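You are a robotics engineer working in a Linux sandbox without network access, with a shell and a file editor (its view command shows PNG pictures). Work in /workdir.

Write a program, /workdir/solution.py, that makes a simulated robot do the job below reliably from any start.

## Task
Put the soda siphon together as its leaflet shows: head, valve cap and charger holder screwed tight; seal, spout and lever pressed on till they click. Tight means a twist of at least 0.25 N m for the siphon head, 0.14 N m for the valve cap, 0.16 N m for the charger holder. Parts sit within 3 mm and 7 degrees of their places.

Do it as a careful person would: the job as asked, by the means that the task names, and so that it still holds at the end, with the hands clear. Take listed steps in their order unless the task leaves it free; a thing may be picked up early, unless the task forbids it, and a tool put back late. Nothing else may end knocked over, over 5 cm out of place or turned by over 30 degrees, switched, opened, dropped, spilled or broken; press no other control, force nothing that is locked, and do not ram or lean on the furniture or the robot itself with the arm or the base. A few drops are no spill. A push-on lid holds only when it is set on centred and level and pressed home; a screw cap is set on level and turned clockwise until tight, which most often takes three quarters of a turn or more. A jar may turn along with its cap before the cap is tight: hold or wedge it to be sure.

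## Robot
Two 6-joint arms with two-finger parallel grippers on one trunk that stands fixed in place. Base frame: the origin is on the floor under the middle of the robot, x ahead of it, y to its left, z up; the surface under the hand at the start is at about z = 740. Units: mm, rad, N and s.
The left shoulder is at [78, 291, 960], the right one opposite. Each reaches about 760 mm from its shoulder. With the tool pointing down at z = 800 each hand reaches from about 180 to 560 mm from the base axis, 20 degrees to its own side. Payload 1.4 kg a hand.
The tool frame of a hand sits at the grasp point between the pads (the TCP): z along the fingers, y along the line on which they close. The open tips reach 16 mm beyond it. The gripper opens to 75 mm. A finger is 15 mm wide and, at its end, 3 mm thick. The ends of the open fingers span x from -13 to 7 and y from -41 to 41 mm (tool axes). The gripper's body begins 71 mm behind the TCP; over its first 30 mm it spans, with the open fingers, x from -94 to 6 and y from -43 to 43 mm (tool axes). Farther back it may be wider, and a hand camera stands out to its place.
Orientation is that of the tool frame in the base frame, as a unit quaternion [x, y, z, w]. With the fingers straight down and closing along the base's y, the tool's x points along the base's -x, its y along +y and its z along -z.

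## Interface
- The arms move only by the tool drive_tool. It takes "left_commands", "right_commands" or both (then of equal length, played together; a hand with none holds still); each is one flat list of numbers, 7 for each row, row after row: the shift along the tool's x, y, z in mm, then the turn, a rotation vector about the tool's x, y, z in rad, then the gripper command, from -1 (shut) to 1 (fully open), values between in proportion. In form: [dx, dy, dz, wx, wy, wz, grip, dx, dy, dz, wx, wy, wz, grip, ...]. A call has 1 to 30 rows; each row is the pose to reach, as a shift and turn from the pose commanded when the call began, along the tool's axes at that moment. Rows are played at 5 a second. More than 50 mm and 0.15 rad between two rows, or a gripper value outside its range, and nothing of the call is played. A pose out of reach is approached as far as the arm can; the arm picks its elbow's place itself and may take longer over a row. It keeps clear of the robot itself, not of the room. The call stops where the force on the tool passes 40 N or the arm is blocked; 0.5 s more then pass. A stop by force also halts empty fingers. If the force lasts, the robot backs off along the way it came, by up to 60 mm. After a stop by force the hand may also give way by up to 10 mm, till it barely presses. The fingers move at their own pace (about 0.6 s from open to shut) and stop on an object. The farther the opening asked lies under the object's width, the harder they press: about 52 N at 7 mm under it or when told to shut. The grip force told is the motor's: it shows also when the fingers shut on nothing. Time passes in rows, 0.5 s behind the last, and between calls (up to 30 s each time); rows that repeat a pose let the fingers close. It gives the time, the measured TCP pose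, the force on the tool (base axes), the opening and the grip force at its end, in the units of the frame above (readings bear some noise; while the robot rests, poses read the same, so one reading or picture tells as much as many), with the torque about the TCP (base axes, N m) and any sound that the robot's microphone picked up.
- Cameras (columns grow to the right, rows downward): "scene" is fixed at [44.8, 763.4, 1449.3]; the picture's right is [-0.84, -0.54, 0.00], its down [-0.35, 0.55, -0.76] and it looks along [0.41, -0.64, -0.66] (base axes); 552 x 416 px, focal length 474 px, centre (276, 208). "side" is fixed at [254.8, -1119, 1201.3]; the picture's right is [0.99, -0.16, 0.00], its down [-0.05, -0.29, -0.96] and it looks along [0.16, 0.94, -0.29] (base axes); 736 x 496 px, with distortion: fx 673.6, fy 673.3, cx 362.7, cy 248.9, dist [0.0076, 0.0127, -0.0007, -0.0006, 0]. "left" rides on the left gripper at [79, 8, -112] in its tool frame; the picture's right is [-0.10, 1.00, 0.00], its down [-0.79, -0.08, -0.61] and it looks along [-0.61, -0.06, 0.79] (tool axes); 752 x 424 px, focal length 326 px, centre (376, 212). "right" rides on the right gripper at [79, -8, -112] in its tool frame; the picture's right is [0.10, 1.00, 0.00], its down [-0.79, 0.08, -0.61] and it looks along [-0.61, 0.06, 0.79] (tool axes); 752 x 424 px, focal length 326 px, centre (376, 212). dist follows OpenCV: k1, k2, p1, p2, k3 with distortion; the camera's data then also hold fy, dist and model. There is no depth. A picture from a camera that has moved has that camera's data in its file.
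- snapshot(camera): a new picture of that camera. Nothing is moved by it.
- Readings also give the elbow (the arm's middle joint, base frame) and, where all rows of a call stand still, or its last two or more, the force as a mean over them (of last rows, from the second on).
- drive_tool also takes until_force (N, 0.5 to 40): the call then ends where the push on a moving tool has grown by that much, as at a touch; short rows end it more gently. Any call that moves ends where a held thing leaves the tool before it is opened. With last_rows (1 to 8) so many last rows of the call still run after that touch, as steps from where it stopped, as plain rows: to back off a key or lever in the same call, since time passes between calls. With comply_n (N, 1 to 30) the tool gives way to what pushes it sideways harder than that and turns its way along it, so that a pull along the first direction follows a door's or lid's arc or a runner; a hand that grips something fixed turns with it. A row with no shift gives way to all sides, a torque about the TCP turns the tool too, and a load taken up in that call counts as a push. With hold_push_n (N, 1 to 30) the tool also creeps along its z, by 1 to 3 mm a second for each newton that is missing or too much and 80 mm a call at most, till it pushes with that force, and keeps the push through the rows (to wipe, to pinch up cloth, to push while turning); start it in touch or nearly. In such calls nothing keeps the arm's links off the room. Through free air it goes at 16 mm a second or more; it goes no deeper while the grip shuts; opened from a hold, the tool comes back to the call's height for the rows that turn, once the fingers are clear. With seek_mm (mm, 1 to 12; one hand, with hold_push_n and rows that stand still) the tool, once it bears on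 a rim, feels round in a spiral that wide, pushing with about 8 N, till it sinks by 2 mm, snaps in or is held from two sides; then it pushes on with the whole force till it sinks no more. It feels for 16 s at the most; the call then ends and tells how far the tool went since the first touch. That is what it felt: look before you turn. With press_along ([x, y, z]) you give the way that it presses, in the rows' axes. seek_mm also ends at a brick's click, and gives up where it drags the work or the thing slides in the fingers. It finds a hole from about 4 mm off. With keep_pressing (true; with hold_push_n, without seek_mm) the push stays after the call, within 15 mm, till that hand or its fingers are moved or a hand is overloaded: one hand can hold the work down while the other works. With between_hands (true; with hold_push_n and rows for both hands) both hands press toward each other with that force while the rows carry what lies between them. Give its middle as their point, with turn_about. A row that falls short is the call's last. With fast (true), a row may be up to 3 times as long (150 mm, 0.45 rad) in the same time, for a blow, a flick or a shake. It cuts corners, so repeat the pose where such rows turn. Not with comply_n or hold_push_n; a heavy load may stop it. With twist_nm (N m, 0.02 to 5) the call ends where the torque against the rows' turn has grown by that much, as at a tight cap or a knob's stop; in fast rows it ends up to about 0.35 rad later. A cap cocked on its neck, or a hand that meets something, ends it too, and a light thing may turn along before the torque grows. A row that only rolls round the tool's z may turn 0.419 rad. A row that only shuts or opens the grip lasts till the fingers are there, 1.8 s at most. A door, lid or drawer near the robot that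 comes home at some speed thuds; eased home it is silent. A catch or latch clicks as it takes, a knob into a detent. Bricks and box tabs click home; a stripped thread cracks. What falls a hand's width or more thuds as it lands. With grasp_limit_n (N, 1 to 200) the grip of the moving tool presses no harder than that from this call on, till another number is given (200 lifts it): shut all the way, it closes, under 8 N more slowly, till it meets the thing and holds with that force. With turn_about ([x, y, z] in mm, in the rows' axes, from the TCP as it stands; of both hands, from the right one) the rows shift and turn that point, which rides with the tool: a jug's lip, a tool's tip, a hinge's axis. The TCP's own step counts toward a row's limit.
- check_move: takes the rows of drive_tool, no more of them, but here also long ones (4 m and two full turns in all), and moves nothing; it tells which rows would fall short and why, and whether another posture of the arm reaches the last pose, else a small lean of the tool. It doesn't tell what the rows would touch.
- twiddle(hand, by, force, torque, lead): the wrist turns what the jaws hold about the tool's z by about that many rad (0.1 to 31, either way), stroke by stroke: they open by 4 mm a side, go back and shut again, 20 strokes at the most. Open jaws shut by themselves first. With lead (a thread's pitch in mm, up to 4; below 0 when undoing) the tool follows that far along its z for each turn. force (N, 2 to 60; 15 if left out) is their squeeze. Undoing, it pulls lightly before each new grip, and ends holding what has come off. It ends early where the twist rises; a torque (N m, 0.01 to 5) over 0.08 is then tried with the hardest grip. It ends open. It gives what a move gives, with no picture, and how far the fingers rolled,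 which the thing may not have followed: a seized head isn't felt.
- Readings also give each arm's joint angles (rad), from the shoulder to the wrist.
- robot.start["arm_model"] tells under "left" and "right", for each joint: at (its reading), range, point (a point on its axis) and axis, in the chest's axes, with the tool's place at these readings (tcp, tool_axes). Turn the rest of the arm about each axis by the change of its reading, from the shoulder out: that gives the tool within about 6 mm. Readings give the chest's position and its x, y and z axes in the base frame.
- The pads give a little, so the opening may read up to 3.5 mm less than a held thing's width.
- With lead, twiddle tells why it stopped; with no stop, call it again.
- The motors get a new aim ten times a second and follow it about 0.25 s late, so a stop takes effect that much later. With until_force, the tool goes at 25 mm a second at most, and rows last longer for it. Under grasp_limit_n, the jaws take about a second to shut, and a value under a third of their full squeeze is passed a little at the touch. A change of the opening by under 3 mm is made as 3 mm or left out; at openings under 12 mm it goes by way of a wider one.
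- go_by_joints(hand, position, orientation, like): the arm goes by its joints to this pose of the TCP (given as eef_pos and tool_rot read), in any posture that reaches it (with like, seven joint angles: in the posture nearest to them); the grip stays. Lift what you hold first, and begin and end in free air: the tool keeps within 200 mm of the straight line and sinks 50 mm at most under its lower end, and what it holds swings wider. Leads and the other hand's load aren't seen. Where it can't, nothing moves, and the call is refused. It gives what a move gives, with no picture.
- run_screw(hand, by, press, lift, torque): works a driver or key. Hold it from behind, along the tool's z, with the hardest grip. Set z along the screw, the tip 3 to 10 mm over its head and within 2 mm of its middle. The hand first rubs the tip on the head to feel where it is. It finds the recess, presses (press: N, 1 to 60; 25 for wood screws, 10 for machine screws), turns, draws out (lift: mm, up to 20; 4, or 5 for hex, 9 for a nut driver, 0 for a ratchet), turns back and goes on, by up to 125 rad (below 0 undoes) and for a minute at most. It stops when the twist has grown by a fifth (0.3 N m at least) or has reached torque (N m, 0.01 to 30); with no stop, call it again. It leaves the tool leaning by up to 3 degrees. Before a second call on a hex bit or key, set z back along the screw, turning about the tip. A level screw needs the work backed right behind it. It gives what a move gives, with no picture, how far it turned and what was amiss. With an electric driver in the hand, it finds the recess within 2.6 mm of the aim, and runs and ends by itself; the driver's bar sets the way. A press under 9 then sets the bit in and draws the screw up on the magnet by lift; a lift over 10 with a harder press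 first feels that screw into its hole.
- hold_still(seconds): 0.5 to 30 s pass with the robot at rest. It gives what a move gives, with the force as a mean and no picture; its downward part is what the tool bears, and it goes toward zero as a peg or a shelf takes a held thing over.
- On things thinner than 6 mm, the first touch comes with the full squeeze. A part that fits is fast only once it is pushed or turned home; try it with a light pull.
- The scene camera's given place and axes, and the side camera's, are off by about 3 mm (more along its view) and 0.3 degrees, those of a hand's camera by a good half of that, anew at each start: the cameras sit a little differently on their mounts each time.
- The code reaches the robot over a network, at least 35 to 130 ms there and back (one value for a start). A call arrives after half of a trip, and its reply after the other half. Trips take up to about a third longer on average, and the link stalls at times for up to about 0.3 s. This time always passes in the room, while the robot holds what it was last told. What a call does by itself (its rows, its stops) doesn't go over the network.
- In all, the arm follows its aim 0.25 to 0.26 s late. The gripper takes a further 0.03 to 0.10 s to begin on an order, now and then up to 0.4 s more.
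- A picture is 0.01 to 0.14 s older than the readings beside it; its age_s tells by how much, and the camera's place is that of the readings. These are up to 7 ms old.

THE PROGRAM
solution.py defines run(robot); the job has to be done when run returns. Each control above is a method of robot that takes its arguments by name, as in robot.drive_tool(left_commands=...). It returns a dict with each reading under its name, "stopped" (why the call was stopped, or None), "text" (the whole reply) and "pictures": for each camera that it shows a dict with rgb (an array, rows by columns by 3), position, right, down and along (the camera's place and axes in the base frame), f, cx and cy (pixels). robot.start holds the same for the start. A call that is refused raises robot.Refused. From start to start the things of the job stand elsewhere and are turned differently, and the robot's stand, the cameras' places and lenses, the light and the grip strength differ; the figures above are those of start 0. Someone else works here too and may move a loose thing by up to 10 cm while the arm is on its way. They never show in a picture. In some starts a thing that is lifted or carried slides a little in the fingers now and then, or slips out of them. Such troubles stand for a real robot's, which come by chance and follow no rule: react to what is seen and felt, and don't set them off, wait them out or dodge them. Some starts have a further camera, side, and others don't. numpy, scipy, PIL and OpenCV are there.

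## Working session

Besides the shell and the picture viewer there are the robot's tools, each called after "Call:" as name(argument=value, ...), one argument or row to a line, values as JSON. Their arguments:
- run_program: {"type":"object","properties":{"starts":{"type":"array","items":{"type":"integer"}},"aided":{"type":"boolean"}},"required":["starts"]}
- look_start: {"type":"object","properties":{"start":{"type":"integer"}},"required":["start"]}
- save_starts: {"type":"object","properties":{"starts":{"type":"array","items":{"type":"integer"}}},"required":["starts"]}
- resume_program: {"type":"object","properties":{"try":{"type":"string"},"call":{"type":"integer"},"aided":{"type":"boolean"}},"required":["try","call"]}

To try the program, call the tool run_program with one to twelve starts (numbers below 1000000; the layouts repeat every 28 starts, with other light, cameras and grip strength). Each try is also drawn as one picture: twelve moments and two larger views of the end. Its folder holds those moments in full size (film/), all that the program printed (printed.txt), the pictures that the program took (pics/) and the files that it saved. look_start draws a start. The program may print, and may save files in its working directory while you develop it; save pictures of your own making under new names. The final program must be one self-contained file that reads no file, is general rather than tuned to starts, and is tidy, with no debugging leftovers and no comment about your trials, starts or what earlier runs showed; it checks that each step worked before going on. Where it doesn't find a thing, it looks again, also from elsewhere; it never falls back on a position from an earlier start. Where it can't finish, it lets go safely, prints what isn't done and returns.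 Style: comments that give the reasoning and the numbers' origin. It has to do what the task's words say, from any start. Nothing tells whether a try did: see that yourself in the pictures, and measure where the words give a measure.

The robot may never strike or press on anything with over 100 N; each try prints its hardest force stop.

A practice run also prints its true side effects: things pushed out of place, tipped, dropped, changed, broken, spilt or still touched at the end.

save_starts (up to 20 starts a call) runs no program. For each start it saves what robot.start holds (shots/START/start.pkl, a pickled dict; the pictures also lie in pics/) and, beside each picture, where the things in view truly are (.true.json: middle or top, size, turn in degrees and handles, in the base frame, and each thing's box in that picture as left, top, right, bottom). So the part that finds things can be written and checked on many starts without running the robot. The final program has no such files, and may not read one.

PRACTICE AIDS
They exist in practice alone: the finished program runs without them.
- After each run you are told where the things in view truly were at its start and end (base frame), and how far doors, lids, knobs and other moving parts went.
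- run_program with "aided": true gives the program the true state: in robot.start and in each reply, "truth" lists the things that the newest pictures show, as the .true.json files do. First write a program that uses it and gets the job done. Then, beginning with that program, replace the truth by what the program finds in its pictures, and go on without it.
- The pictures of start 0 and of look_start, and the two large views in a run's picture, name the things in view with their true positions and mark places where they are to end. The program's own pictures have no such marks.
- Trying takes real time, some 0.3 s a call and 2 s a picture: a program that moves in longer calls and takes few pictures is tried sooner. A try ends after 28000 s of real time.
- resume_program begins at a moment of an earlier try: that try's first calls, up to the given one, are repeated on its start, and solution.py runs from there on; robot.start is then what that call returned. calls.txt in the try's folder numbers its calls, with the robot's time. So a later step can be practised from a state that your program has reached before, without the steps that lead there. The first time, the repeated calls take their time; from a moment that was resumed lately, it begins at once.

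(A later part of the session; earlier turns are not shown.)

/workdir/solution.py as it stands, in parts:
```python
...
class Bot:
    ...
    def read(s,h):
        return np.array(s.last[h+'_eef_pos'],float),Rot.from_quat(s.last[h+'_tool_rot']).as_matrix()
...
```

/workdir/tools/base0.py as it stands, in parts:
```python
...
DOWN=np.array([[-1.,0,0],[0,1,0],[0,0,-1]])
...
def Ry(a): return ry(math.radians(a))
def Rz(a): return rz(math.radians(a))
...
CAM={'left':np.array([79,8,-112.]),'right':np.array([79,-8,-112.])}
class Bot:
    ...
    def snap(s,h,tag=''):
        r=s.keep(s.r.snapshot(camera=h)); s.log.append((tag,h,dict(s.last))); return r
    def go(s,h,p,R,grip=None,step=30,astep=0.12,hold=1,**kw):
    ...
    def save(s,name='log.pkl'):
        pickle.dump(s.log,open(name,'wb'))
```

View /workdir/view/a.png

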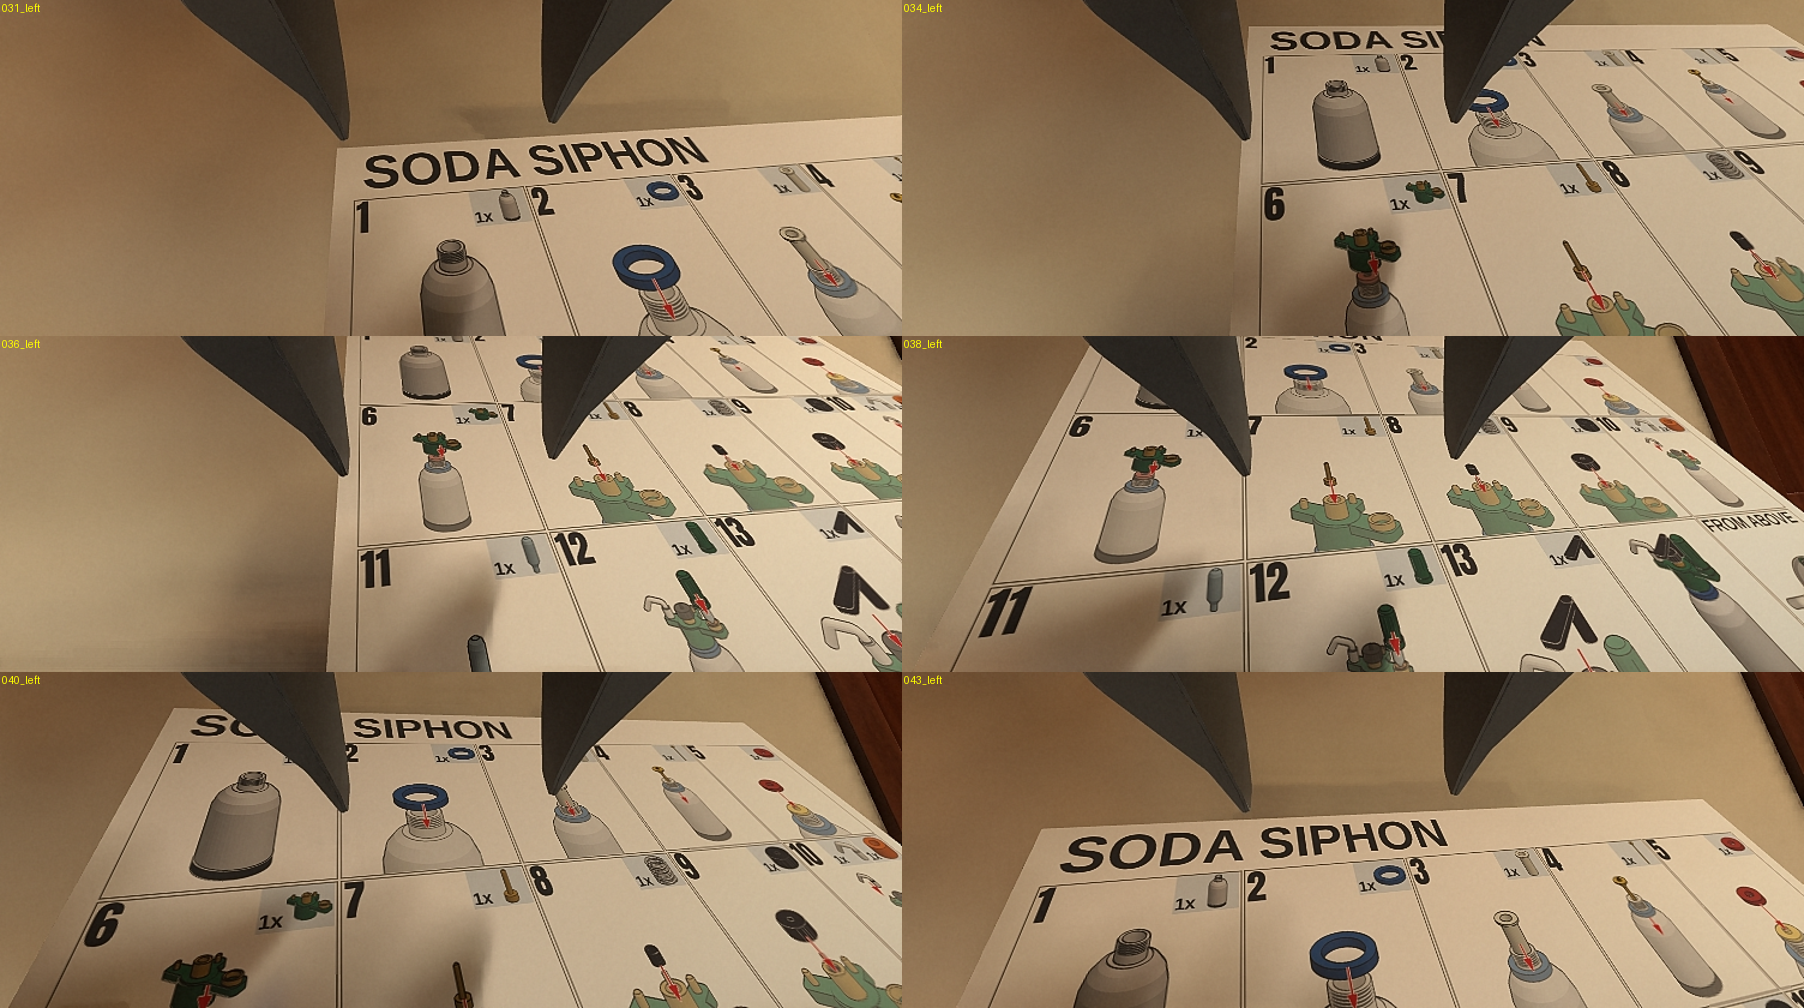

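View /workdir/view/b.png

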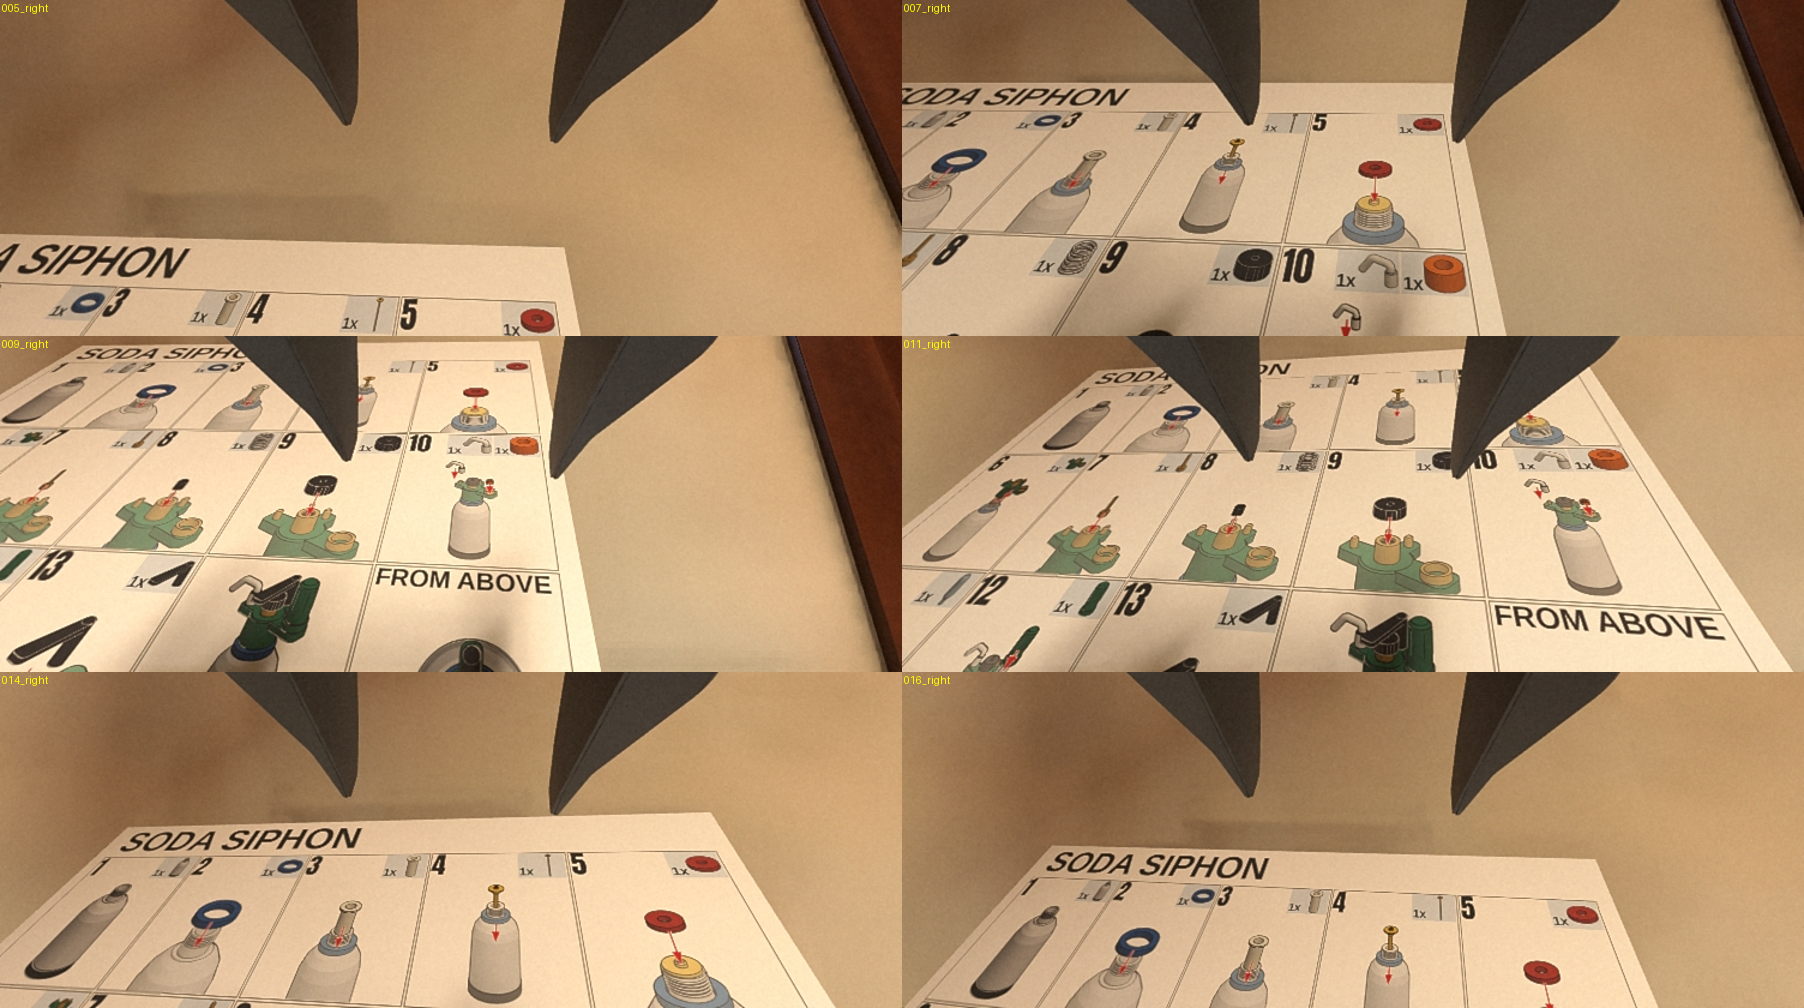

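```bash
cd /workdir; cat tools/base0.py > solution.py; cat >> solution.py <<'E'
def run(robot):
    b=Bot(robot)
    T={t['name']:np.array(t['centre']) for t in robot.start['truth'] if 'centre' in t}
    def look(h,name,yaw,tilt,zt,ang=16,dz=0):
        R=Rz(yaw)@Ry(-tilt)@DOWN
        d=R@np.array([-math.sin(math.radians(ang)),0,math.cos(math.radians(ang))])
        c0=R@CAM[h]; P=T[name]+[0,0,dz]
        k=(P[2]-(zt+c0[2]))/d[2]
        p=P-k*d-c0
        if b.go(h,p,R) is not None: b.snap(h,name)
    h='right'
    for yaw,tilt in ((0,0),(-50,0),(-90,0),(-50,25),(0,30),(30,25),(50,0),(90,0),(30,-15)):
        look(h,'siphon head',yaw,tilt,835)
    for n in ('inlet seal','valve piston','valve cap','siphon lever','siphon spout','charger holder'):
        for yaw,tilt in ((0,-15),(-50,15),(0,30),(70,10)):
            if n=='charger holder' and yaw==70: yaw=-80
            look(h,n,yaw+20,tilt,805 if tilt>=0 else 800)
    b.go(h,[400,-100,900],DOWN)
    R=Rz(20)@Ry(-50)@DOWN
    b.go(h,[600,-60,900],R)
    for y in (-90,-10,60):
        b.go(h,[675,y,835],R); b.snap(h,'leaflet')
    b.go(h,[600,-60,900],R);b.go(h,[350,-300,950],DOWN)
    h='left'
    b.go(h,[300,400,1000],DOWN)
    for n in ('neck collar','neck gasket','level sleeve'):
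        for yaw,tilt in ((0,-15),(-50,15),(0,30),(50,10)):
            look(h,n,yaw,tilt,805)
    b.save()
E

```

```text
(no output)
```

Call:
run_program(
  starts=[0],
  aided=true,
)

```text
start 0: the program ran to its end; ended at 133 s after 90 calls; force stops 0; side effects: none; picture: runs/005_start0/film.png
truly, at the start (base frame, mm): siphon bottle middle [414.0, 175.0, 832.0], turned -50.0 degrees; neck collar middle [268.0, 306.0, 744.0], turned 5.0 degrees; level sleeve middle [406.0, 418.0, 754.0], turned 26.0 degrees; riser tube middle [625.0, 243.0, 750.0], turned 33.0 degrees; neck gasket middle [377.0, 481.0, 743.0], turned -98.0 degrees; valve piston middle [412.0, -286.0, 758.0], turned -124.0 degrees; valve spring middle [593.0, 129.0, 746.0], turned 56.0 degrees; gas charger middle [307.0, 192.0, 772.0], turned -24.0 degrees; siphon head middle [495.0, -74.0, 771.0], turned 64.0 degrees; valve cap middle [370.0, -206.0, 747.0], turned -4.0 degrees; inlet seal middle [483.0, -239.0, 745.0], turned -167.0 degrees; charger holder middle [367.0, 54.0, 756.0], turned 75.0 degrees; siphon spout middle [320.0, -51.0, 747.0], turned -79.0 degrees; siphon lever middle [299.0, -182.0, 749.0], turned 74.0 degrees; draining block middle [526.0, 340.0, 759.0], turned -90.0 degrees
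truly, at the end (base frame, mm): siphon bottle middle [414.0, 175.0, 832.0], turned -50.0 degrees; neck collar middle [268.0, 306.0, 744.0], turned 5.0 degrees; level sleeve middle [406.0, 418.0, 754.0], turned 26.0 degrees; riser tube middle [625.0, 243.0, 750.0], turned 33.0 degrees; neck gasket middle [377.0, 481.0, 743.0], turned -98.0 degrees; valve piston middle [412.0, -286.0, 758.0], turned -124.0 degrees; valve spring middle [593.0, 129.0, 746.0], turned 56.0 degrees; gas charger middle [307.0, 192.0, 772.0], turned -24.0 degrees; siphon head middle [495.0, -74.0, 771.0], turned 64.0 degrees; valve cap middle [370.0, -206.0, 747.0], turned -4.0 degrees; inlet seal middle [483.0, -239.0, 745.0], turned -167.0 degrees; charger holder middle [367.0, 54.0, 756.0], turned 75.0 degrees; siphon spout middle [320.0, -51.0, 747.0], turned -79.0 degrees; siphon lever middle [299.0, -182.0, 749.0], turned 74.0 degrees; draining block middle [526.0, 340.0, 759.0], turned -90.0 degrees; walnut fudge bar middle [426.0, 710.0, 748.0], turned 4.0 degrees
[-0.02, 0.0, 0.02] t 83.8
right to [ 400. -100.  900.] err [ 1.3 -0.6 -1.7] [-0.23  0.11 -0.46] F [-0.9, 0.9, -2.1] [-0.07, -0.09, -0.02] t 86.6
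right to [600. -60. 900.] err [-0.3 -0.3  1.3] [ 0.02  0.31 -0.52] F [-1.0, -0.3, 2.5] [0.0, 0.05, -0.02] t 89.0
right to [675. -90. 835.] err [ 1.4 -1.2  2.1] [ 0.36 -0.15 -0.27] F [-7.3, -2.2, 1.1] [-0.04, 0.03, -0.02] t 90.7
right to [675. -10. 835.] err [ 0.3 -1.4  0.9] [0.2  0.29 0.45] F [6.2, 1.7, 0.4] [0.01, 0.05, 0.02] t 92.3
UNREACHABLE right [675.  60. 835.] (None, -0.26729676742853997)
right to [600. -60. 900.] err [-0.6 -0.1 -4.1] [ 0.19  0.23 -0.33] F [-1.3, -0.2, -2.5] [0.0, -0.04, -0.05] t 94.4
right to [ 350. -300.  950.] err [ 0.   3.6 -0.5] [ 0.   -0.11 -0.34] F [2.7, -0.2, 0.2] [0.01, -0.04, -0.04] t 97.7
left to [ 300.  400. 1000.] err [-2.1  1.4 -0.1] [0.23 0.23 0.46] F [-3.6, -0.9, -1.8] [0.06, 0.05, 0.05] t 100.1
left to [312.01 298.   805.  ] err [-0.91 -0.4   0.1 ] [-0.04  0.06 -0.34] F [-3.7, -0.1, 1.4] [0.06, -0.01, -0.05] t 102.6
left to [272.11 288.66 805.  ] err [-0.01  0.14  0.4 ] [0.36 0.52 0.26] F [2.3, -0.9, -1.2] [0.04, 0.07, 0.04] t 105.4
STOP None ["left hand out of reach, approached as far as the arm can: row 7 (row 7: the arm would meet the robot's body; short by 1.0 mm and 0.105 rad)"]
left to [269.71 298.   805.  ] err [-0.61 -2.8  -0.1 ] [  1.23   3.37 -12.15] F [-0.1, -0.3, 3.1] [-0.01, 0.07, -0.06] t 107.6
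left to [287.24 316.48 805.  ] err [ 1.06 -0.38  0.6 ] [ 0.15 -0.06  0.25] F [-1.3, 0.6, 1.0] [-0.03, -0.01, -0.04] t 110.6
left to [420.99 473.   805.  ] err [1.61 0.   2.2 ] [ 0.23 -0.3   0.89] F [-8.8, -3.3, 1.6] [0.03, -0.04, -0.02] t 113.7
left to [380.72 464.12 805.  ] err [-1.72  1.28  0.5 ] [0.38 0.67 0.66] F [1.8, 0.1, -1.5] [0.08, 0.02, 0.04] t 116.5
left to [377.68 473.   805.  ] err [-0.38  0.8   0.5 ] [-0.14  0.2   0.08] F [2.3, 0.9, -1.5] [-0.07, 0.01, 0.0] t 119.0
left to [395.92 491.1  805.  ] err [1.28 1.3  2.7 ] [ 0.3  -0.38  0.29] F [-4.3, -2.0, 0.3] [-0.03, -0.04, 0.0] t 121.7
left to [450.18 410.   805.  ] err [1.32 1.2  0.9 ] [ 0.12 -0.3   0.91] F [-8.8, -1.7, 1.0] [-0.05, -0.05, 0.1] t 124.6
left to [413.97 396.06 805.  ] err [-1.07  1.84 -0.7 ] [0.36 0.43 0.89] F [3.8, 0.5, -1.4] [0.06, 0.02, 0.02] t 127.4
left to [418.07 410.   805.  ] err [-1.17  0.7  -0.1 ] [ 0.14  0.09 -0.08] F [3.2, 1.0, -2.2] [-0.01, 0.0, -0.05] t 130.1
left to [428.37 432.21 805.  ] err [0.93 1.39 1.2 ] [ 0.11 -0.21  0.14] F [-4.7, -1.4, 0.6] [-0.01, -0.01, 0.01] t 132.7
```

```bash
cd /workdir; cat > tools/crops.py <<'E'
import pickle,sys,numpy as np,cv2
from PIL import Image,ImageDraw
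def proj(c,P):
    d=np.asarray(P)-c['position']; z=d@c['along']
    return np.stack([c['cx']+c['f']*(d@c['right'])/z,c['cy']+c['f']*(d@c['down'])/z],-1),z
def crops(log,names,out,half=60,size=300,cols=6,gamma=0.8):
    L=pickle.load(open(log,'rb')); ims=[]
    T={}
    for tag,h,r in L:
        for t in r.get('truth',[]):
            if 'centre' in t: T[t['name']]=t
    for i,(tag,h,r) in enumerate(L):
        if tag not in names: continue
        c=r['pictures'][h]; (u,v),z=proj(c,T[tag]['centre']); hw=max(T[tag]['size'])*0.62+12; hw=hw*c['f']/z
        M=np.array([[-size/2/hw,0,size/2+u*size/2/hw],[0,-size/2/hw,size/2+v*size/2/hw]])
        im=cv2.warpAffine(c['rgb'],M,(size,size),flags=cv2.INTER_CUBIC)
        im=(255*(im/255.)**gamma).astype(np.uint8)
        cv2.putText(im,str(i),(3,14),0,0.5,(255,255,0)); cv2.circle(im,(size//2,size//2),2,(255,0,255))
        ims.append(im)
    while len(ims)%cols: ims.append(ims[0]*0)
    Image.fromarray(np.vstack([np.hstack(ims[i:i+cols]) for i in range(0,len(ims),cols)])).save(out)
E
python3 -c "
import sys;sys.path.insert(0,'tools')
from crops import *
crops('runs/005_start0/log.pkl',['siphon head'],'view/a.png',size=480,cols=3,gamma=0.7)
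crops('runs/005_start0/log.pkl',['inlet seal','valve piston','valve cap','siphon lever','siphon spout','charger holder'],'view/b.png',size=300,cols=6,gamma=0.7)
"
```

```text
(no output)
```

View /workdir/view/a.png

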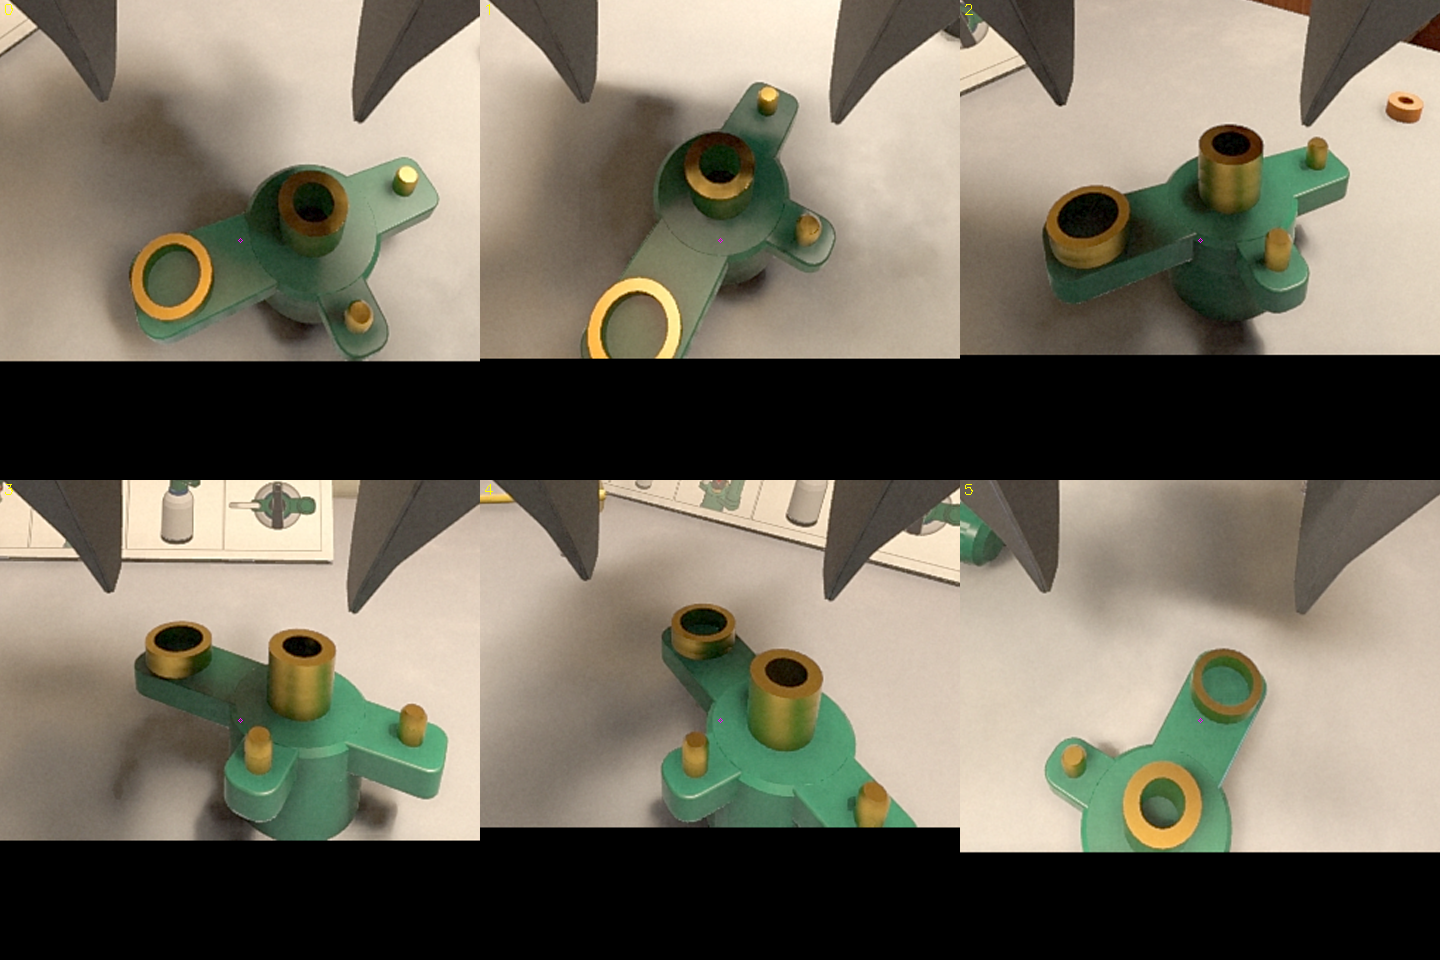

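View /workdir/view/b.png

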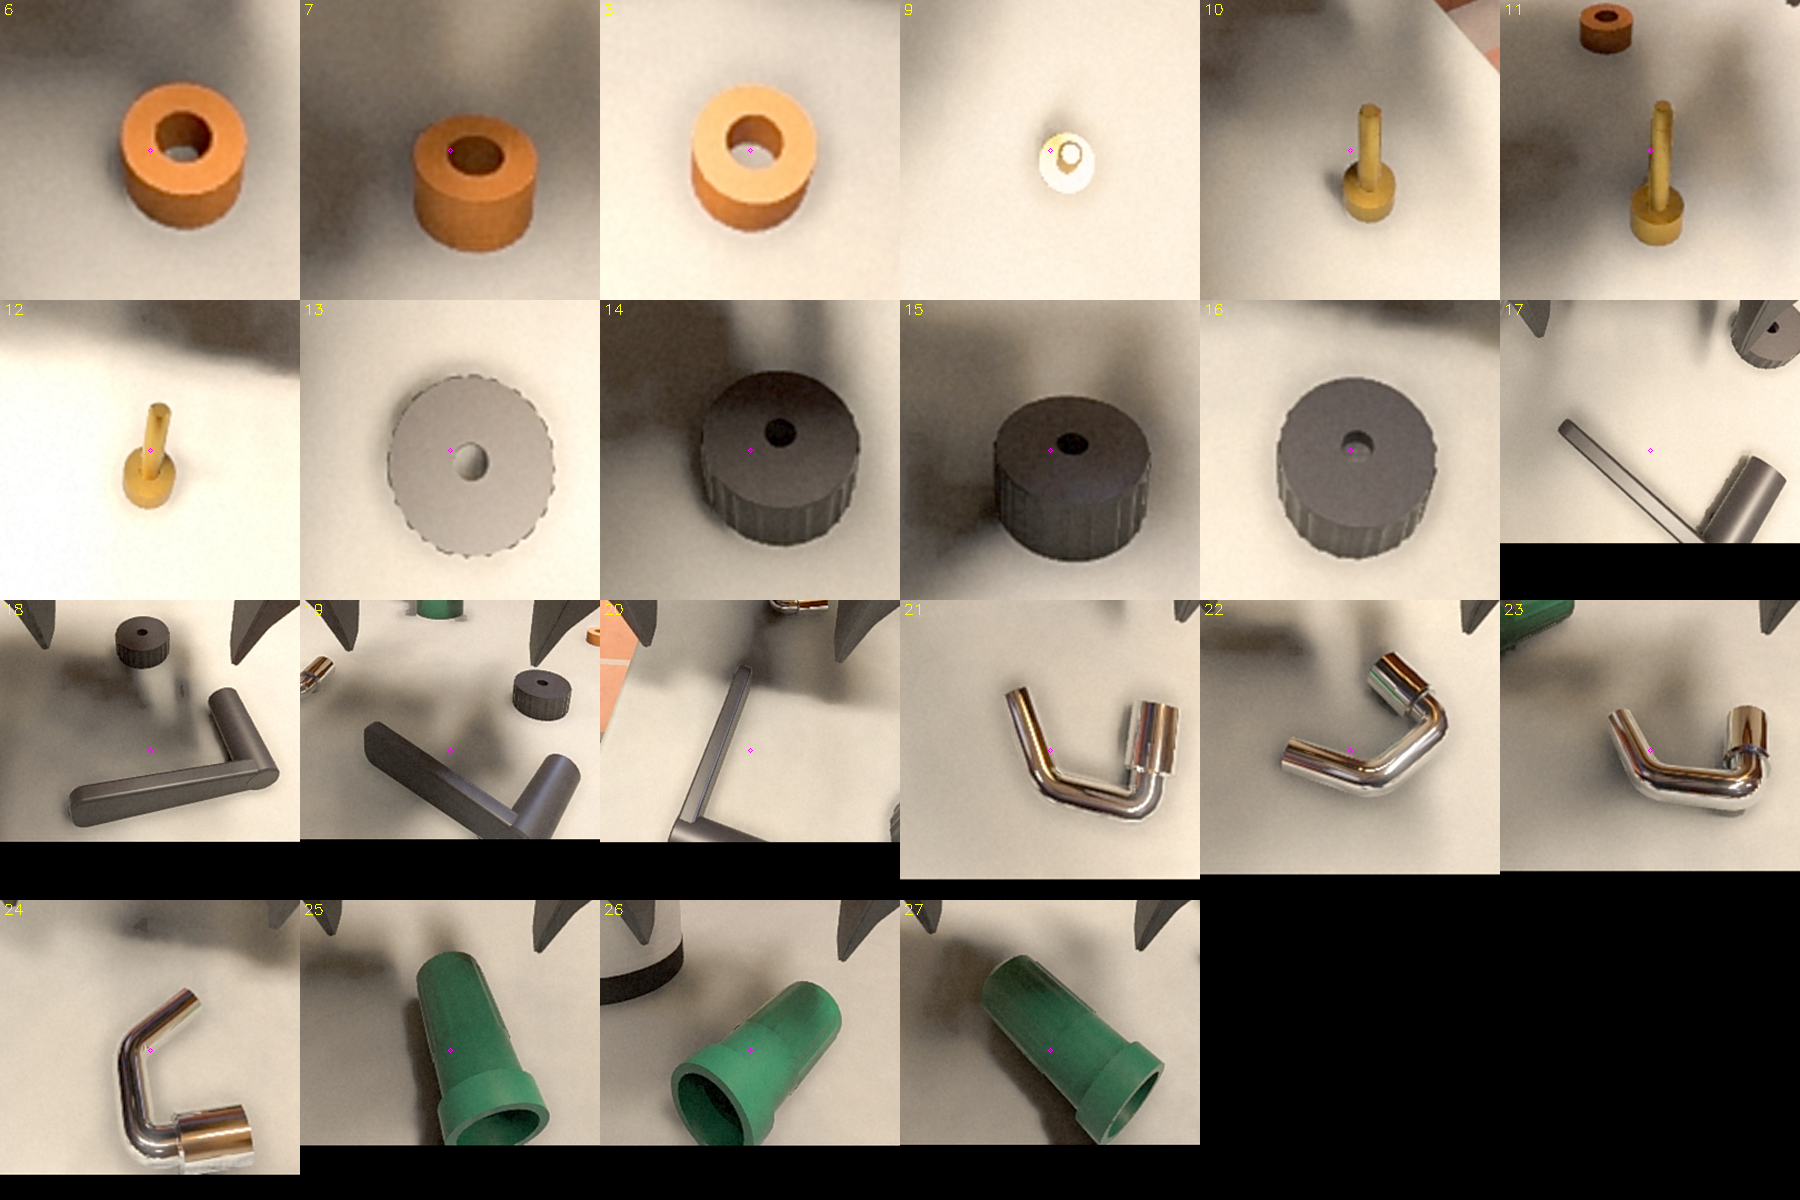

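```bash
cd /workdir; python3 -c "
import sys;sys.path.insert(0,'tools')
from crops import *
crops('runs/005_start0/log.pkl',['neck collar','neck gasket','level sleeve'],'view/b.png',size=260,cols=6,gamma=0.7)
L=pickle.load(open('runs/005_start0/log.pkl','rb'))
ims=[r['pictures'][h]['rgb'][::-1,::-1][150:424,60:700] for t,h,r in L if t=='leaflet']
Image.fromarray(cv2.resize(np.vstack(ims[1:2]),None,fx=2.4,fy=2.4,interpolation=cv2.INTER_CUBIC)).save('view/a.png')
"
```

```text
(no output)
```

View /workdir/view/a.png

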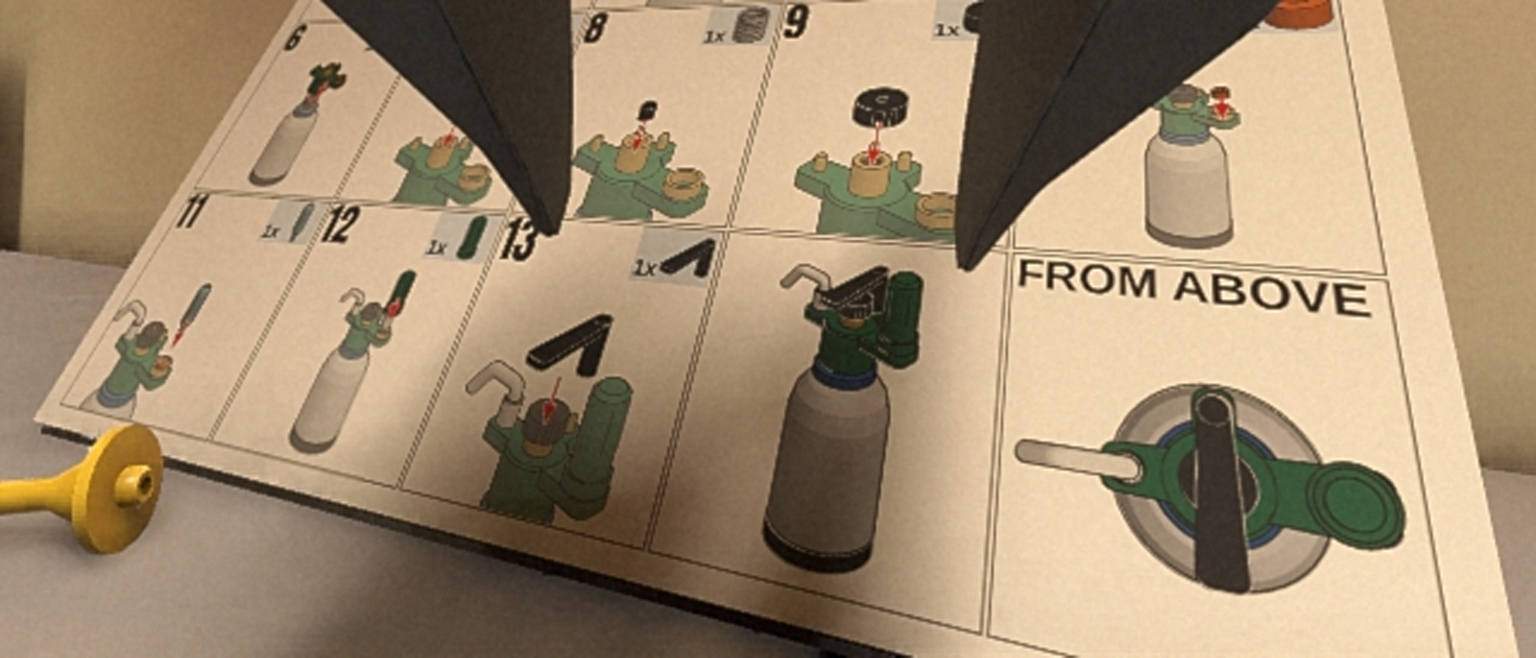

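View /workdir/view/b.png

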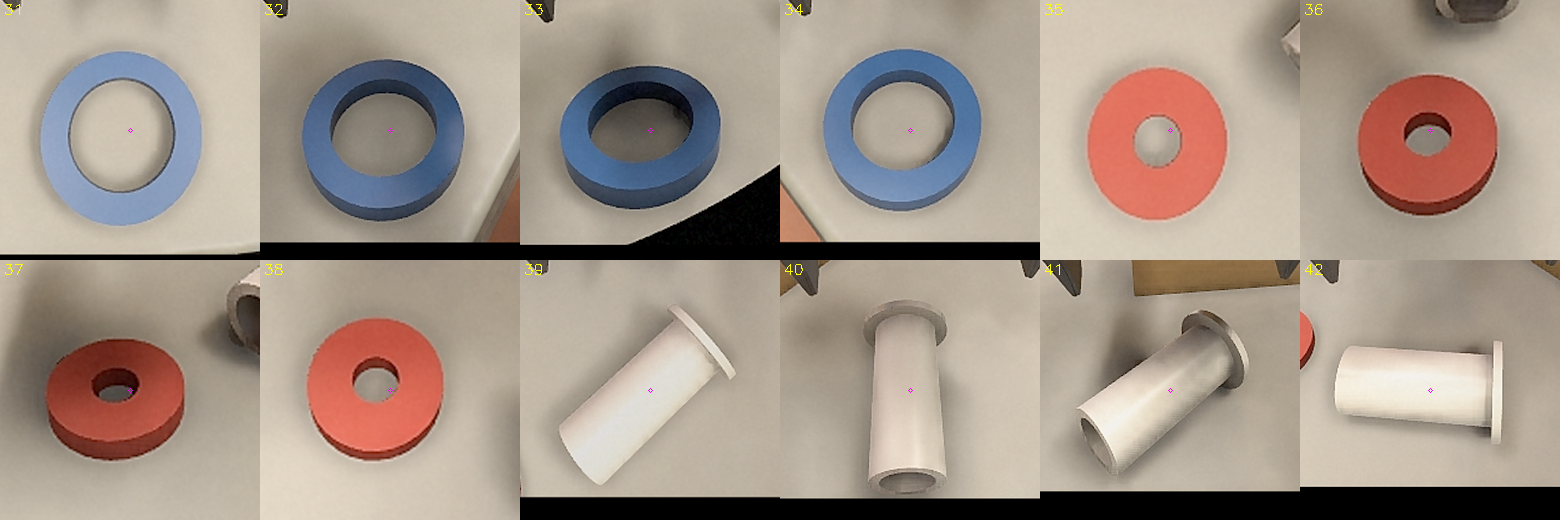

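Call:
save_starts(
  starts=[28,57,86,115,144,173,202,231,260,289,1018,2027],
)

```text
shots/28: start.pkl, pics/000_scene.true.json, pics/000_right.true.json, pics/000_left.true.json, pics/000_side.true.json
shots/57: start.pkl, pics/000_scene.true.json, pics/000_right.true.json, pics/000_left.true.json, pics/000_side.true.json
shots/86: start.pkl, pics/000_scene.true.json, pics/000_right.true.json, pics/000_left.true.json, pics/000_side.true.json
shots/115: start.pkl, pics/000_scene.true.json, pics/000_right.true.json, pics/000_left.true.json, pics/000_side.true.json
shots/144: start.pkl, pics/000_scene.true.json, pics/000_right.true.json, pics/000_left.true.json, pics/000_side.true.json
shots/173: start.pkl, pics/000_scene.true.json, pics/000_right.true.json, pics/000_left.true.json, pics/000_side.true.json
shots/202: start.pkl, pics/000_scene.true.json, pics/000_right.true.json, pics/000_left.true.json, pics/000_side.true.json
shots/231: start.pkl, pics/000_scene.true.json, pics/000_right.true.json, pics/000_left.true.json, pics/000_side.true.json
shots/260: start.pkl, pics/000_scene.true.json, pics/000_right.true.json, pics/000_left.true.json, pics/000_side.true.json
shots/289: start.pkl, pics/000_scene.true.json, pics/000_right.true.json, pics/000_left.true.json, pics/000_side.true.json
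shots/1018: start.pkl, pics/000_scene.true.json, pics/000_right.true.json, pics/000_left.true.json, pics/000_side.true.json
shots/2027: start.pkl, pics/000_scene.true.json, pics/000_right.true.json, pics/000_left.true.json, pics/000_side.true.json
```

```bash
cd /workdir; cat > tools/truth.py <<'E'
import json,glob,numpy as np
def truth(s):
    T={}
    for f in glob.glob(f'/workdir/shots/{s}/pics/*.true.json'):
        for t in json.load(open(f))['things']: T[t['name']]=t
    return T
SH={'bottle':'siphon bottle','collar':'neck collar','sleeve':'level sleeve','riser':'riser tube','gasket':'neck gasket','head':'siphon head','piston':'valve piston','spring':'valve spring','cap':'valve cap','spout':'siphon spout','seal':'inlet seal','charger':'gas charger','holder':'charger holder','lever':'siphon lever'}
E
python3 - <<'E'
import sys; sys.path.insert(0,'/workdir/tools')
from truth import *
import pickle,os
print('   '+' '.join('%7s'%k for k in SH))
for s in range(28):
    T=truth(s); o=''
    for k,n in SH.items():
        c=T[n]['centre']; r=np.hypot(c[0]-60,abs(c[1])-300)
        o+=' %s%4d%s '%('L' if c[1]>0 else 'R',r,'_' if k in('sleeve','charger') and T[n]['tilt']>45 else ' ')
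    P=np.array([T[n]['centre'][:2] for n in SH.values()]); D=np.linalg.norm(P[:,None]-P,axis=2)+np.eye(14)*999
    print('%2d'%s,o,'minx',P[:,0].min(),'mind %d'%D.min(),T.get('draining block',{}).get('centre'))
for s in sorted(map(int,os.listdir('shots')))[28:]:
    d=pickle.load(open(f'shots/{s}/start.pkl','rb'))
    print(s,s%28,truth(s)['siphon head']['centre'],truth(s%28)['siphon head']['centre'],[(c,p['rgb'].shape[:2],p['f'],p['cx'],'dist' in p) for c,p in d['pictures'].items()])
E
```

```text
    bottle  collar  sleeve   riser  gasket    head  piston  spring     cap   spout    seal charger  holder   lever
 0  L 375   L 208   L 365_  L 567   L 365   R 490   R 352   L 559   R 323   R 360   R 427   L 269   L 393   R 266   minx 268.0 mind 69 [526.0, 340.0, 759.0]
 1  R 587   L 715   R 482   L 360   L 397   R 447   R 373   R 605   R 443   R 283   R 347   R 521   R 536   R 305   minx 338.0 mind 64 None
 2  L 328   L 544   L 465   L 615   L 521   R 650   L 423   L 418   R 273   L 472   R 565   L 480   R 520   R 343   minx 323.0 mind 59 None
 3  L 553   L 425   L 349   L 374   L 625   L 464   L 670   L 358   R 504   L 431   L 267   L 319   R 636   R 401   minx 306.0 mind 61 [576.0, 390.0, 759.0]
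 4  L 476   L 696   L 640   L 411   L 362   R 567   L 557   L 400   L 489   R 466   R 481   R 678   R 618   R 342   minx 379.0 mind 49 [626.0, 240.0, 759.0]
 5  L 520   R 296   L 462   L 302   L 387   R 561   R 558   R 481   R 306   R 312   R 394   L 280   R 381   R 234   minx 277.0 mind 77 [522.0, 221.0, 759.0]
 6  L 624   L 305   L 464   L 420   L 547   R 565   L 401   R 432   L 395   R 447   L 629   R 523   R 465   R 344   minx 339.0 mind 63 [576.0, 240.0, 759.0]
 7  L 642   L 396   L 505   L 666   L 481   R 613   R 531   L 487   R 419   R 470   L 528   R 709   R 495   R 376   minx 376.0 mind 48 [626.0, 240.0, 759.0]
 8  L 621   L 544   R 536   R 631   R 434   R 537   R 182   R 263   R 354   R 457   R 500   L 523   R 370   R 192   minx 213.0 mind 70 None
 9  L 526   L 282   L 429   L 353   L 469   L 535   L 426   L 319   R 494   L 388   L 444   L 654   R 572   R 388   minx 324.0 mind 54 None
10  L 544   L 611   L 461   L 390   L 413   R 618   L 315   R 345   R 503   L 458   R 392   L 302   R 578   R 317   minx 322.0 mind 60 None
11  R 637   L 478   L 395_  L 493   L 444   R 632   L 725   R 356   R 504   R 498   R 580   L 554   R 517   R 397   minx 405.0 mind 55 None
12  L 611   L 372   L 491   L 432   L 402   L 303   R 611   L 419   L 393   R 482   R 343   L 481   R 544   R 375   minx 325.0 mind 71 [576.0, 390.0, 759.0]
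13  R 488   L 409   L 257   L 539   L 368   L 241   R 424   R 364   R 380   L 290   R 322   L 323   L 438   R 298   minx 226.0 mind 56 None
14  L 538   L 320   L 270   L 371   L 311   R 497   L 607   L 473   R 584   R 304   R 400   L 336_  R 418   R 261   minx 266.0 mind 34 [526.0, 240.0, 759.0]
15  L 534   L 378   L 615   L 394   L 259   R 538   L 246   L 342   R 356   R 387   R 458   L 549   R 550   R 267   minx 287.0 mind 66 [526.0, 340.0, 759.0]
16  L 564   L 405   L 301   L 320   L 347   L 370   R 256   L 470   R 565   L 376   R 450   L 261   R 368   R 451   minx 263.0 mind 51 [526.0, 340.0, 759.0]
17  L 489   L 309   L 582   L 587   R 421   R 556   R 215   L 429   R 476   R 378   R 438   L 315   R 402   R 275   minx 275.0 mind 58 [526.0, 290.0, 759.0]
18  R 606   L 449   R 609   L 680   L 663   R 663   L 382   R 408   R 520   R 417   R 454   L 425   R 464   R 338   minx 369.0 mind 52 None
19  L 341   R 429   L 569   L 321   L 267   R 503   R 545   R 272   R 514   R 349   R 398   R 520   R 312   R 348   minx 313.0 mind 37 [526.0, 190.0, 759.0]
20  R 530   R 437   R 649   L 375   L 332   R 405   R 346   R 536   R 300   R 379   R 583   L 361   R 331   R 280   minx 320.0 mind 53 [576.0, 190.0, 759.0]
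21  L 530   L 294   L 375   L 633   L 588   R 679   R 477   R 430   R 359   L 451   R 262   L 368   L 649   R 357   minx 320.0 mind 82 None
22  L 351   L 297   L 536   L 519   L 625   L 605   R 321   R 379   R 594   L 421   L 496   L 328   R 376   R 483   minx 352.0 mind 61 [576.0, 390.0, 759.0]
23  L 457   L 683   L 608   L 329   L 425   R 633   R 387   R 492   R 512   R 437   R 576   L 720   R 442   R 357   minx 371.0 mind 75 [626.0, 190.0, 759.0]
24  R 515   R 655   R 511   L 345   L 625   R 404   R 392   R 467   R 365   R 291   R 384   R 373   R 529   R 296   minx 340.0 mind 64 None
25  L 562   R 380   L 382   L 344   L 292   R 648   L 635   R 523   R 404   R 352   R 330   L 392   R 446   R 341   minx 317.0 mind 72 [526.0, 240.0, 759.0]
26  R 494   R 387   L 460   L 339   L 322   R 590   R 486   R 306   R 645   R 349   R 515   R 546   R 443   R 406   minx 307.0 mind 68 None
27  L 329   L 477   R 589   L 430   R 662   R 697   R 584   R 371   R 444   R 509   R 531   L 524   R 415   R 476   minx 374.0 mind 87 None
28 0 [495.0, -74.0, 771.0] [495.0, -74.0, 771.0] [('scene', (416, 552), 414.0, 276.0, False), ('right', (424, 752), 326.2, 376.0, False), ('left', (424, 752), 326.2, 376.0, False), ('side', (496, 736), 673.6, 362.7, True)]
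57 1 [507.0, -296.0, 771.0] [507.0, -296.0, 771.0] [('scene', (416, 552), 571.5, 276.0, False), ('right', (424, 752), 326.2, 376.0, False), ('left', (424, 752), 326.2, 376.0, False), ('side', (496, 736), 673.6, 362.7, True)]
86 2 [673.0, -82.0, 771.0] [673.0, -82.0, 771.0] [('scene', (416, 552), 472.0, 276.0, False), ('right', (424, 752), 326.2, 376.0, False), ('left', (424, 752), 326.2, 376.0, False), ('side', (496, 736), 546.4, 362.7, True)]
115 3 [472.0, 85.0, 771.0] [472.0, 85.0, 771.0] [('scene', (416, 552), 541.6, 276.0, False), ('right', (424, 752), 326.2, 376.0, False), ('left', (424, 752), 326.2, 376.0, False), ('side', (496, 736), 566.4, 362.7, True)]
144 4 [552.0, -18.0, 771.0] [552.0, -18.0, 771.0] [('scene', (416, 552), 488.7, 276.0, False), ('right', (424, 752), 326.2, 376.0, False), ('left', (424, 752), 326.2, 376.0, False), ('side', (496, 736), 673.6, 362.7, True)]
173 5 [621.0, -276.0, 771.0] [621.0, -276.0, 771.0] [('scene', (416, 552), 451.1, 276.0, False), ('right', (424, 752), 326.2, 376.0, False), ('left', (424, 752), 326.2, 376.0, False), ('side', (496, 736), 673.6, 362.7, True)]
202 6 [617.0, -202.0, 771.0] [617.0, -202.0, 771.0] [('scene', (416, 552), 571.5, 276.0, False), ('right', (424, 752), 326.2, 376.0, False), ('left', (424, 752), 326.2, 376.0, False), ('side', (496, 736), 673.6, 362.7, True)]
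231 7 [654.0, -147.0, 771.0] [654.0, -147.0, 771.0] [('scene', (416, 552), 412.2, 276.0, False), ('right', (424, 752), 326.2, 376.0, False), ('left', (424, 752), 326.2, 376.0, False), ('side', (496, 736), 673.6, 362.7, True)]
260 8 [596.0, -257.0, 771.0] [596.0, -257.0, 771.0] [('scene', (416, 552), 461.6, 276.0, False), ('right', (424, 752), 326.2, 376.0, False), ('left', (424, 752), 326.2, 376.0, False), ('side', (496, 736), 673.6, 362.7, True)]
289 9 [505.0, 2.0, 771.0] [505.0, 2.0, 771.0] [('scene', (416, 552), 523.1, 276.0, False), ('right', (424, 752), 326.2, 376.0, False), ('left', (424, 752), 326.2, 376.0, False), ('side', (496, 736), 673.6, 362.7, True)]
1018 10 [610.0, -16.0, 771.0] [610.0, -16.0, 771.0] [('scene', (416, 552), 505.2, 276.0, False), ('right', (424, 752), 326.2, 376.0, False), ('left', (424, 752), 326.2, 376.0, False), ('side', (496, 736), 673.6, 362.7, True)]
2027 11 [679.0, -168.0, 771.0] [679.0, -168.0, 771.0] [('scene', (416, 552), 490.7, 276.0, False), ('right', (424, 752), 326.2, 376.0, False), ('left', (424, 752), 326.2, 376.0, False), ('side', (496, 736), 673.6, 362.7, True)]
```

```bash
cd /workdir; cat tools/base0.py > solution.py; cat >> solution.py <<'E'
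def run(robot):
    b=Bot(robot)
    T={t['name']:np.array(t['centre']) for t in robot.start['truth'] if 'centre' in t}
    def look(h,name,yaw,tilt,zt,ang=22,dz=0,P=None):
        R=Rz(yaw)@Ry(-tilt)@DOWN
        d=R@np.array([-math.sin(math.radians(ang)),0,math.cos(math.radians(ang))])
        c0=R@CAM[h]; P=T[name]+[0,0,dz] if P is None else np.array(P)
        k=(P[2]-(zt+c0[2]))/d[2]
        p=P-k*d-c0
        if b.go(h,p,R) is not None: b.snap(h,name)
    h='left'
    b.go('right',[330,-380,1000],DOWN)
    for yaw,tilt in ((0,0),(-50,0),(-90,0),(-40,30),(0,30),(30,25),(50,0),(90,0),(-30,-15)):
        look(h,'siphon head',yaw,tilt,830,ang=26)
    for n,z in (('gas charger',828),('level sleeve',828)):
        for yaw,tilt in ((0,-15),(-50,15),(-20,35),(50,10),(0,45)):
            look(h,n,yaw,tilt,z+(10 if tilt>30 else 0),ang=24)
    for yaw,tilt in ((0,0),(-50,15),(-20,35),(-60,0)):
        look(h,'riser tube',yaw,tilt,830,ang=22)
    b.go(h,[300,350,1000],DOWN)
    h='right'
    for n,z in (('valve spring',790),):
        for yaw,tilt in ((0,-15),(-30,15),(20,35),(50,10)):
            look(h,n,yaw,tilt,z,ang=18)
    b.go(h,[330,-300,1000],DOWN)
    for yaw,tilt in ((30,0),(60,10),(20,20),(0,0)):
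        look(h,'siphon bottle',yaw,tilt,960,ang=22,dz=80)
    b.go(h,[330,-300,1000],DOWN)
    for yaw,tilt,z in ((50,0,900),(50,0,830)):
        b.go(h,[370,-260,z],Rz(yaw)@Ry(-tilt)@DOWN); b.snap(h,'siphon bottle')
    # the other gripper
    b.go(h,[330,-300,1000],DOWN)
    b.go(h,[300,-130,900],Rz(80)@Ry(-40)@DOWN)
    for yaw,g in ((0,1),(0,-1),(-45,1),(-90,1),(-90,0),(-90,-1),(45,1)):
        b.go('left',[330,50,900],Rz(yaw)@DOWN,grip=g,hold=4); b.snap('right','gripper'); b.snap('left','own')
    b.save()
E
python3 - <<'E'
import sys; sys.path.insert(0,'/workdir/tools')
from truth import *
for n,t in truth(13).items(): print(n,t['centre'],t['yaw'])
E
```

```text
siphon bottle [512.0, -115.0, 832.0] -107.0
neck collar [464.0, 234.0, 744.0] 60.0
level sleeve [307.0, 373.0, 769.0] -75.0
riser tube [581.0, 161.0, 750.0] 3.0
neck gasket [382.0, 479.0, 743.0] -8.0
valve piston [363.0, -3.0, 758.0] 90.0
valve spring [386.0, -136.0, 746.0] -150.0
gas charger [380.0, 350.0, 772.0] -60.0
siphon head [265.0, 173.0, 771.0] -176.0
valve cap [355.0, -59.0, 747.0] 54.0
inlet seal [372.0, -220.0, 745.0] -72.0
charger holder [469.0, 143.0, 756.0] 107.0
siphon spout [226.0, 62.0, 747.0] -106.0
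siphon lever [246.0, -66.0, 749.0] 100.0
```

```bash
cd /workdir; python3 - <<'E'
s=open('solution.py').read()
s=s.replace("""        for yaw,tilt in ((0,-15),(-30,15),(20,35),(50,10)):
            look(h,n,yaw,tilt,z,ang=18)""","""        b.go(h,[300,-200,850],Rz(-20)@Ry(-30)@DOWN)
        for yaw,tilt in ((-20,35),(-40,40),(0,40)):
            look(h,n,yaw,tilt,782,ang=18)
        b.go(h,[300,-200,850],Rz(-20)@Ry(-30)@DOWN)""")
open('solution.py','w').write(s)
E
```

```text
(no output)
```

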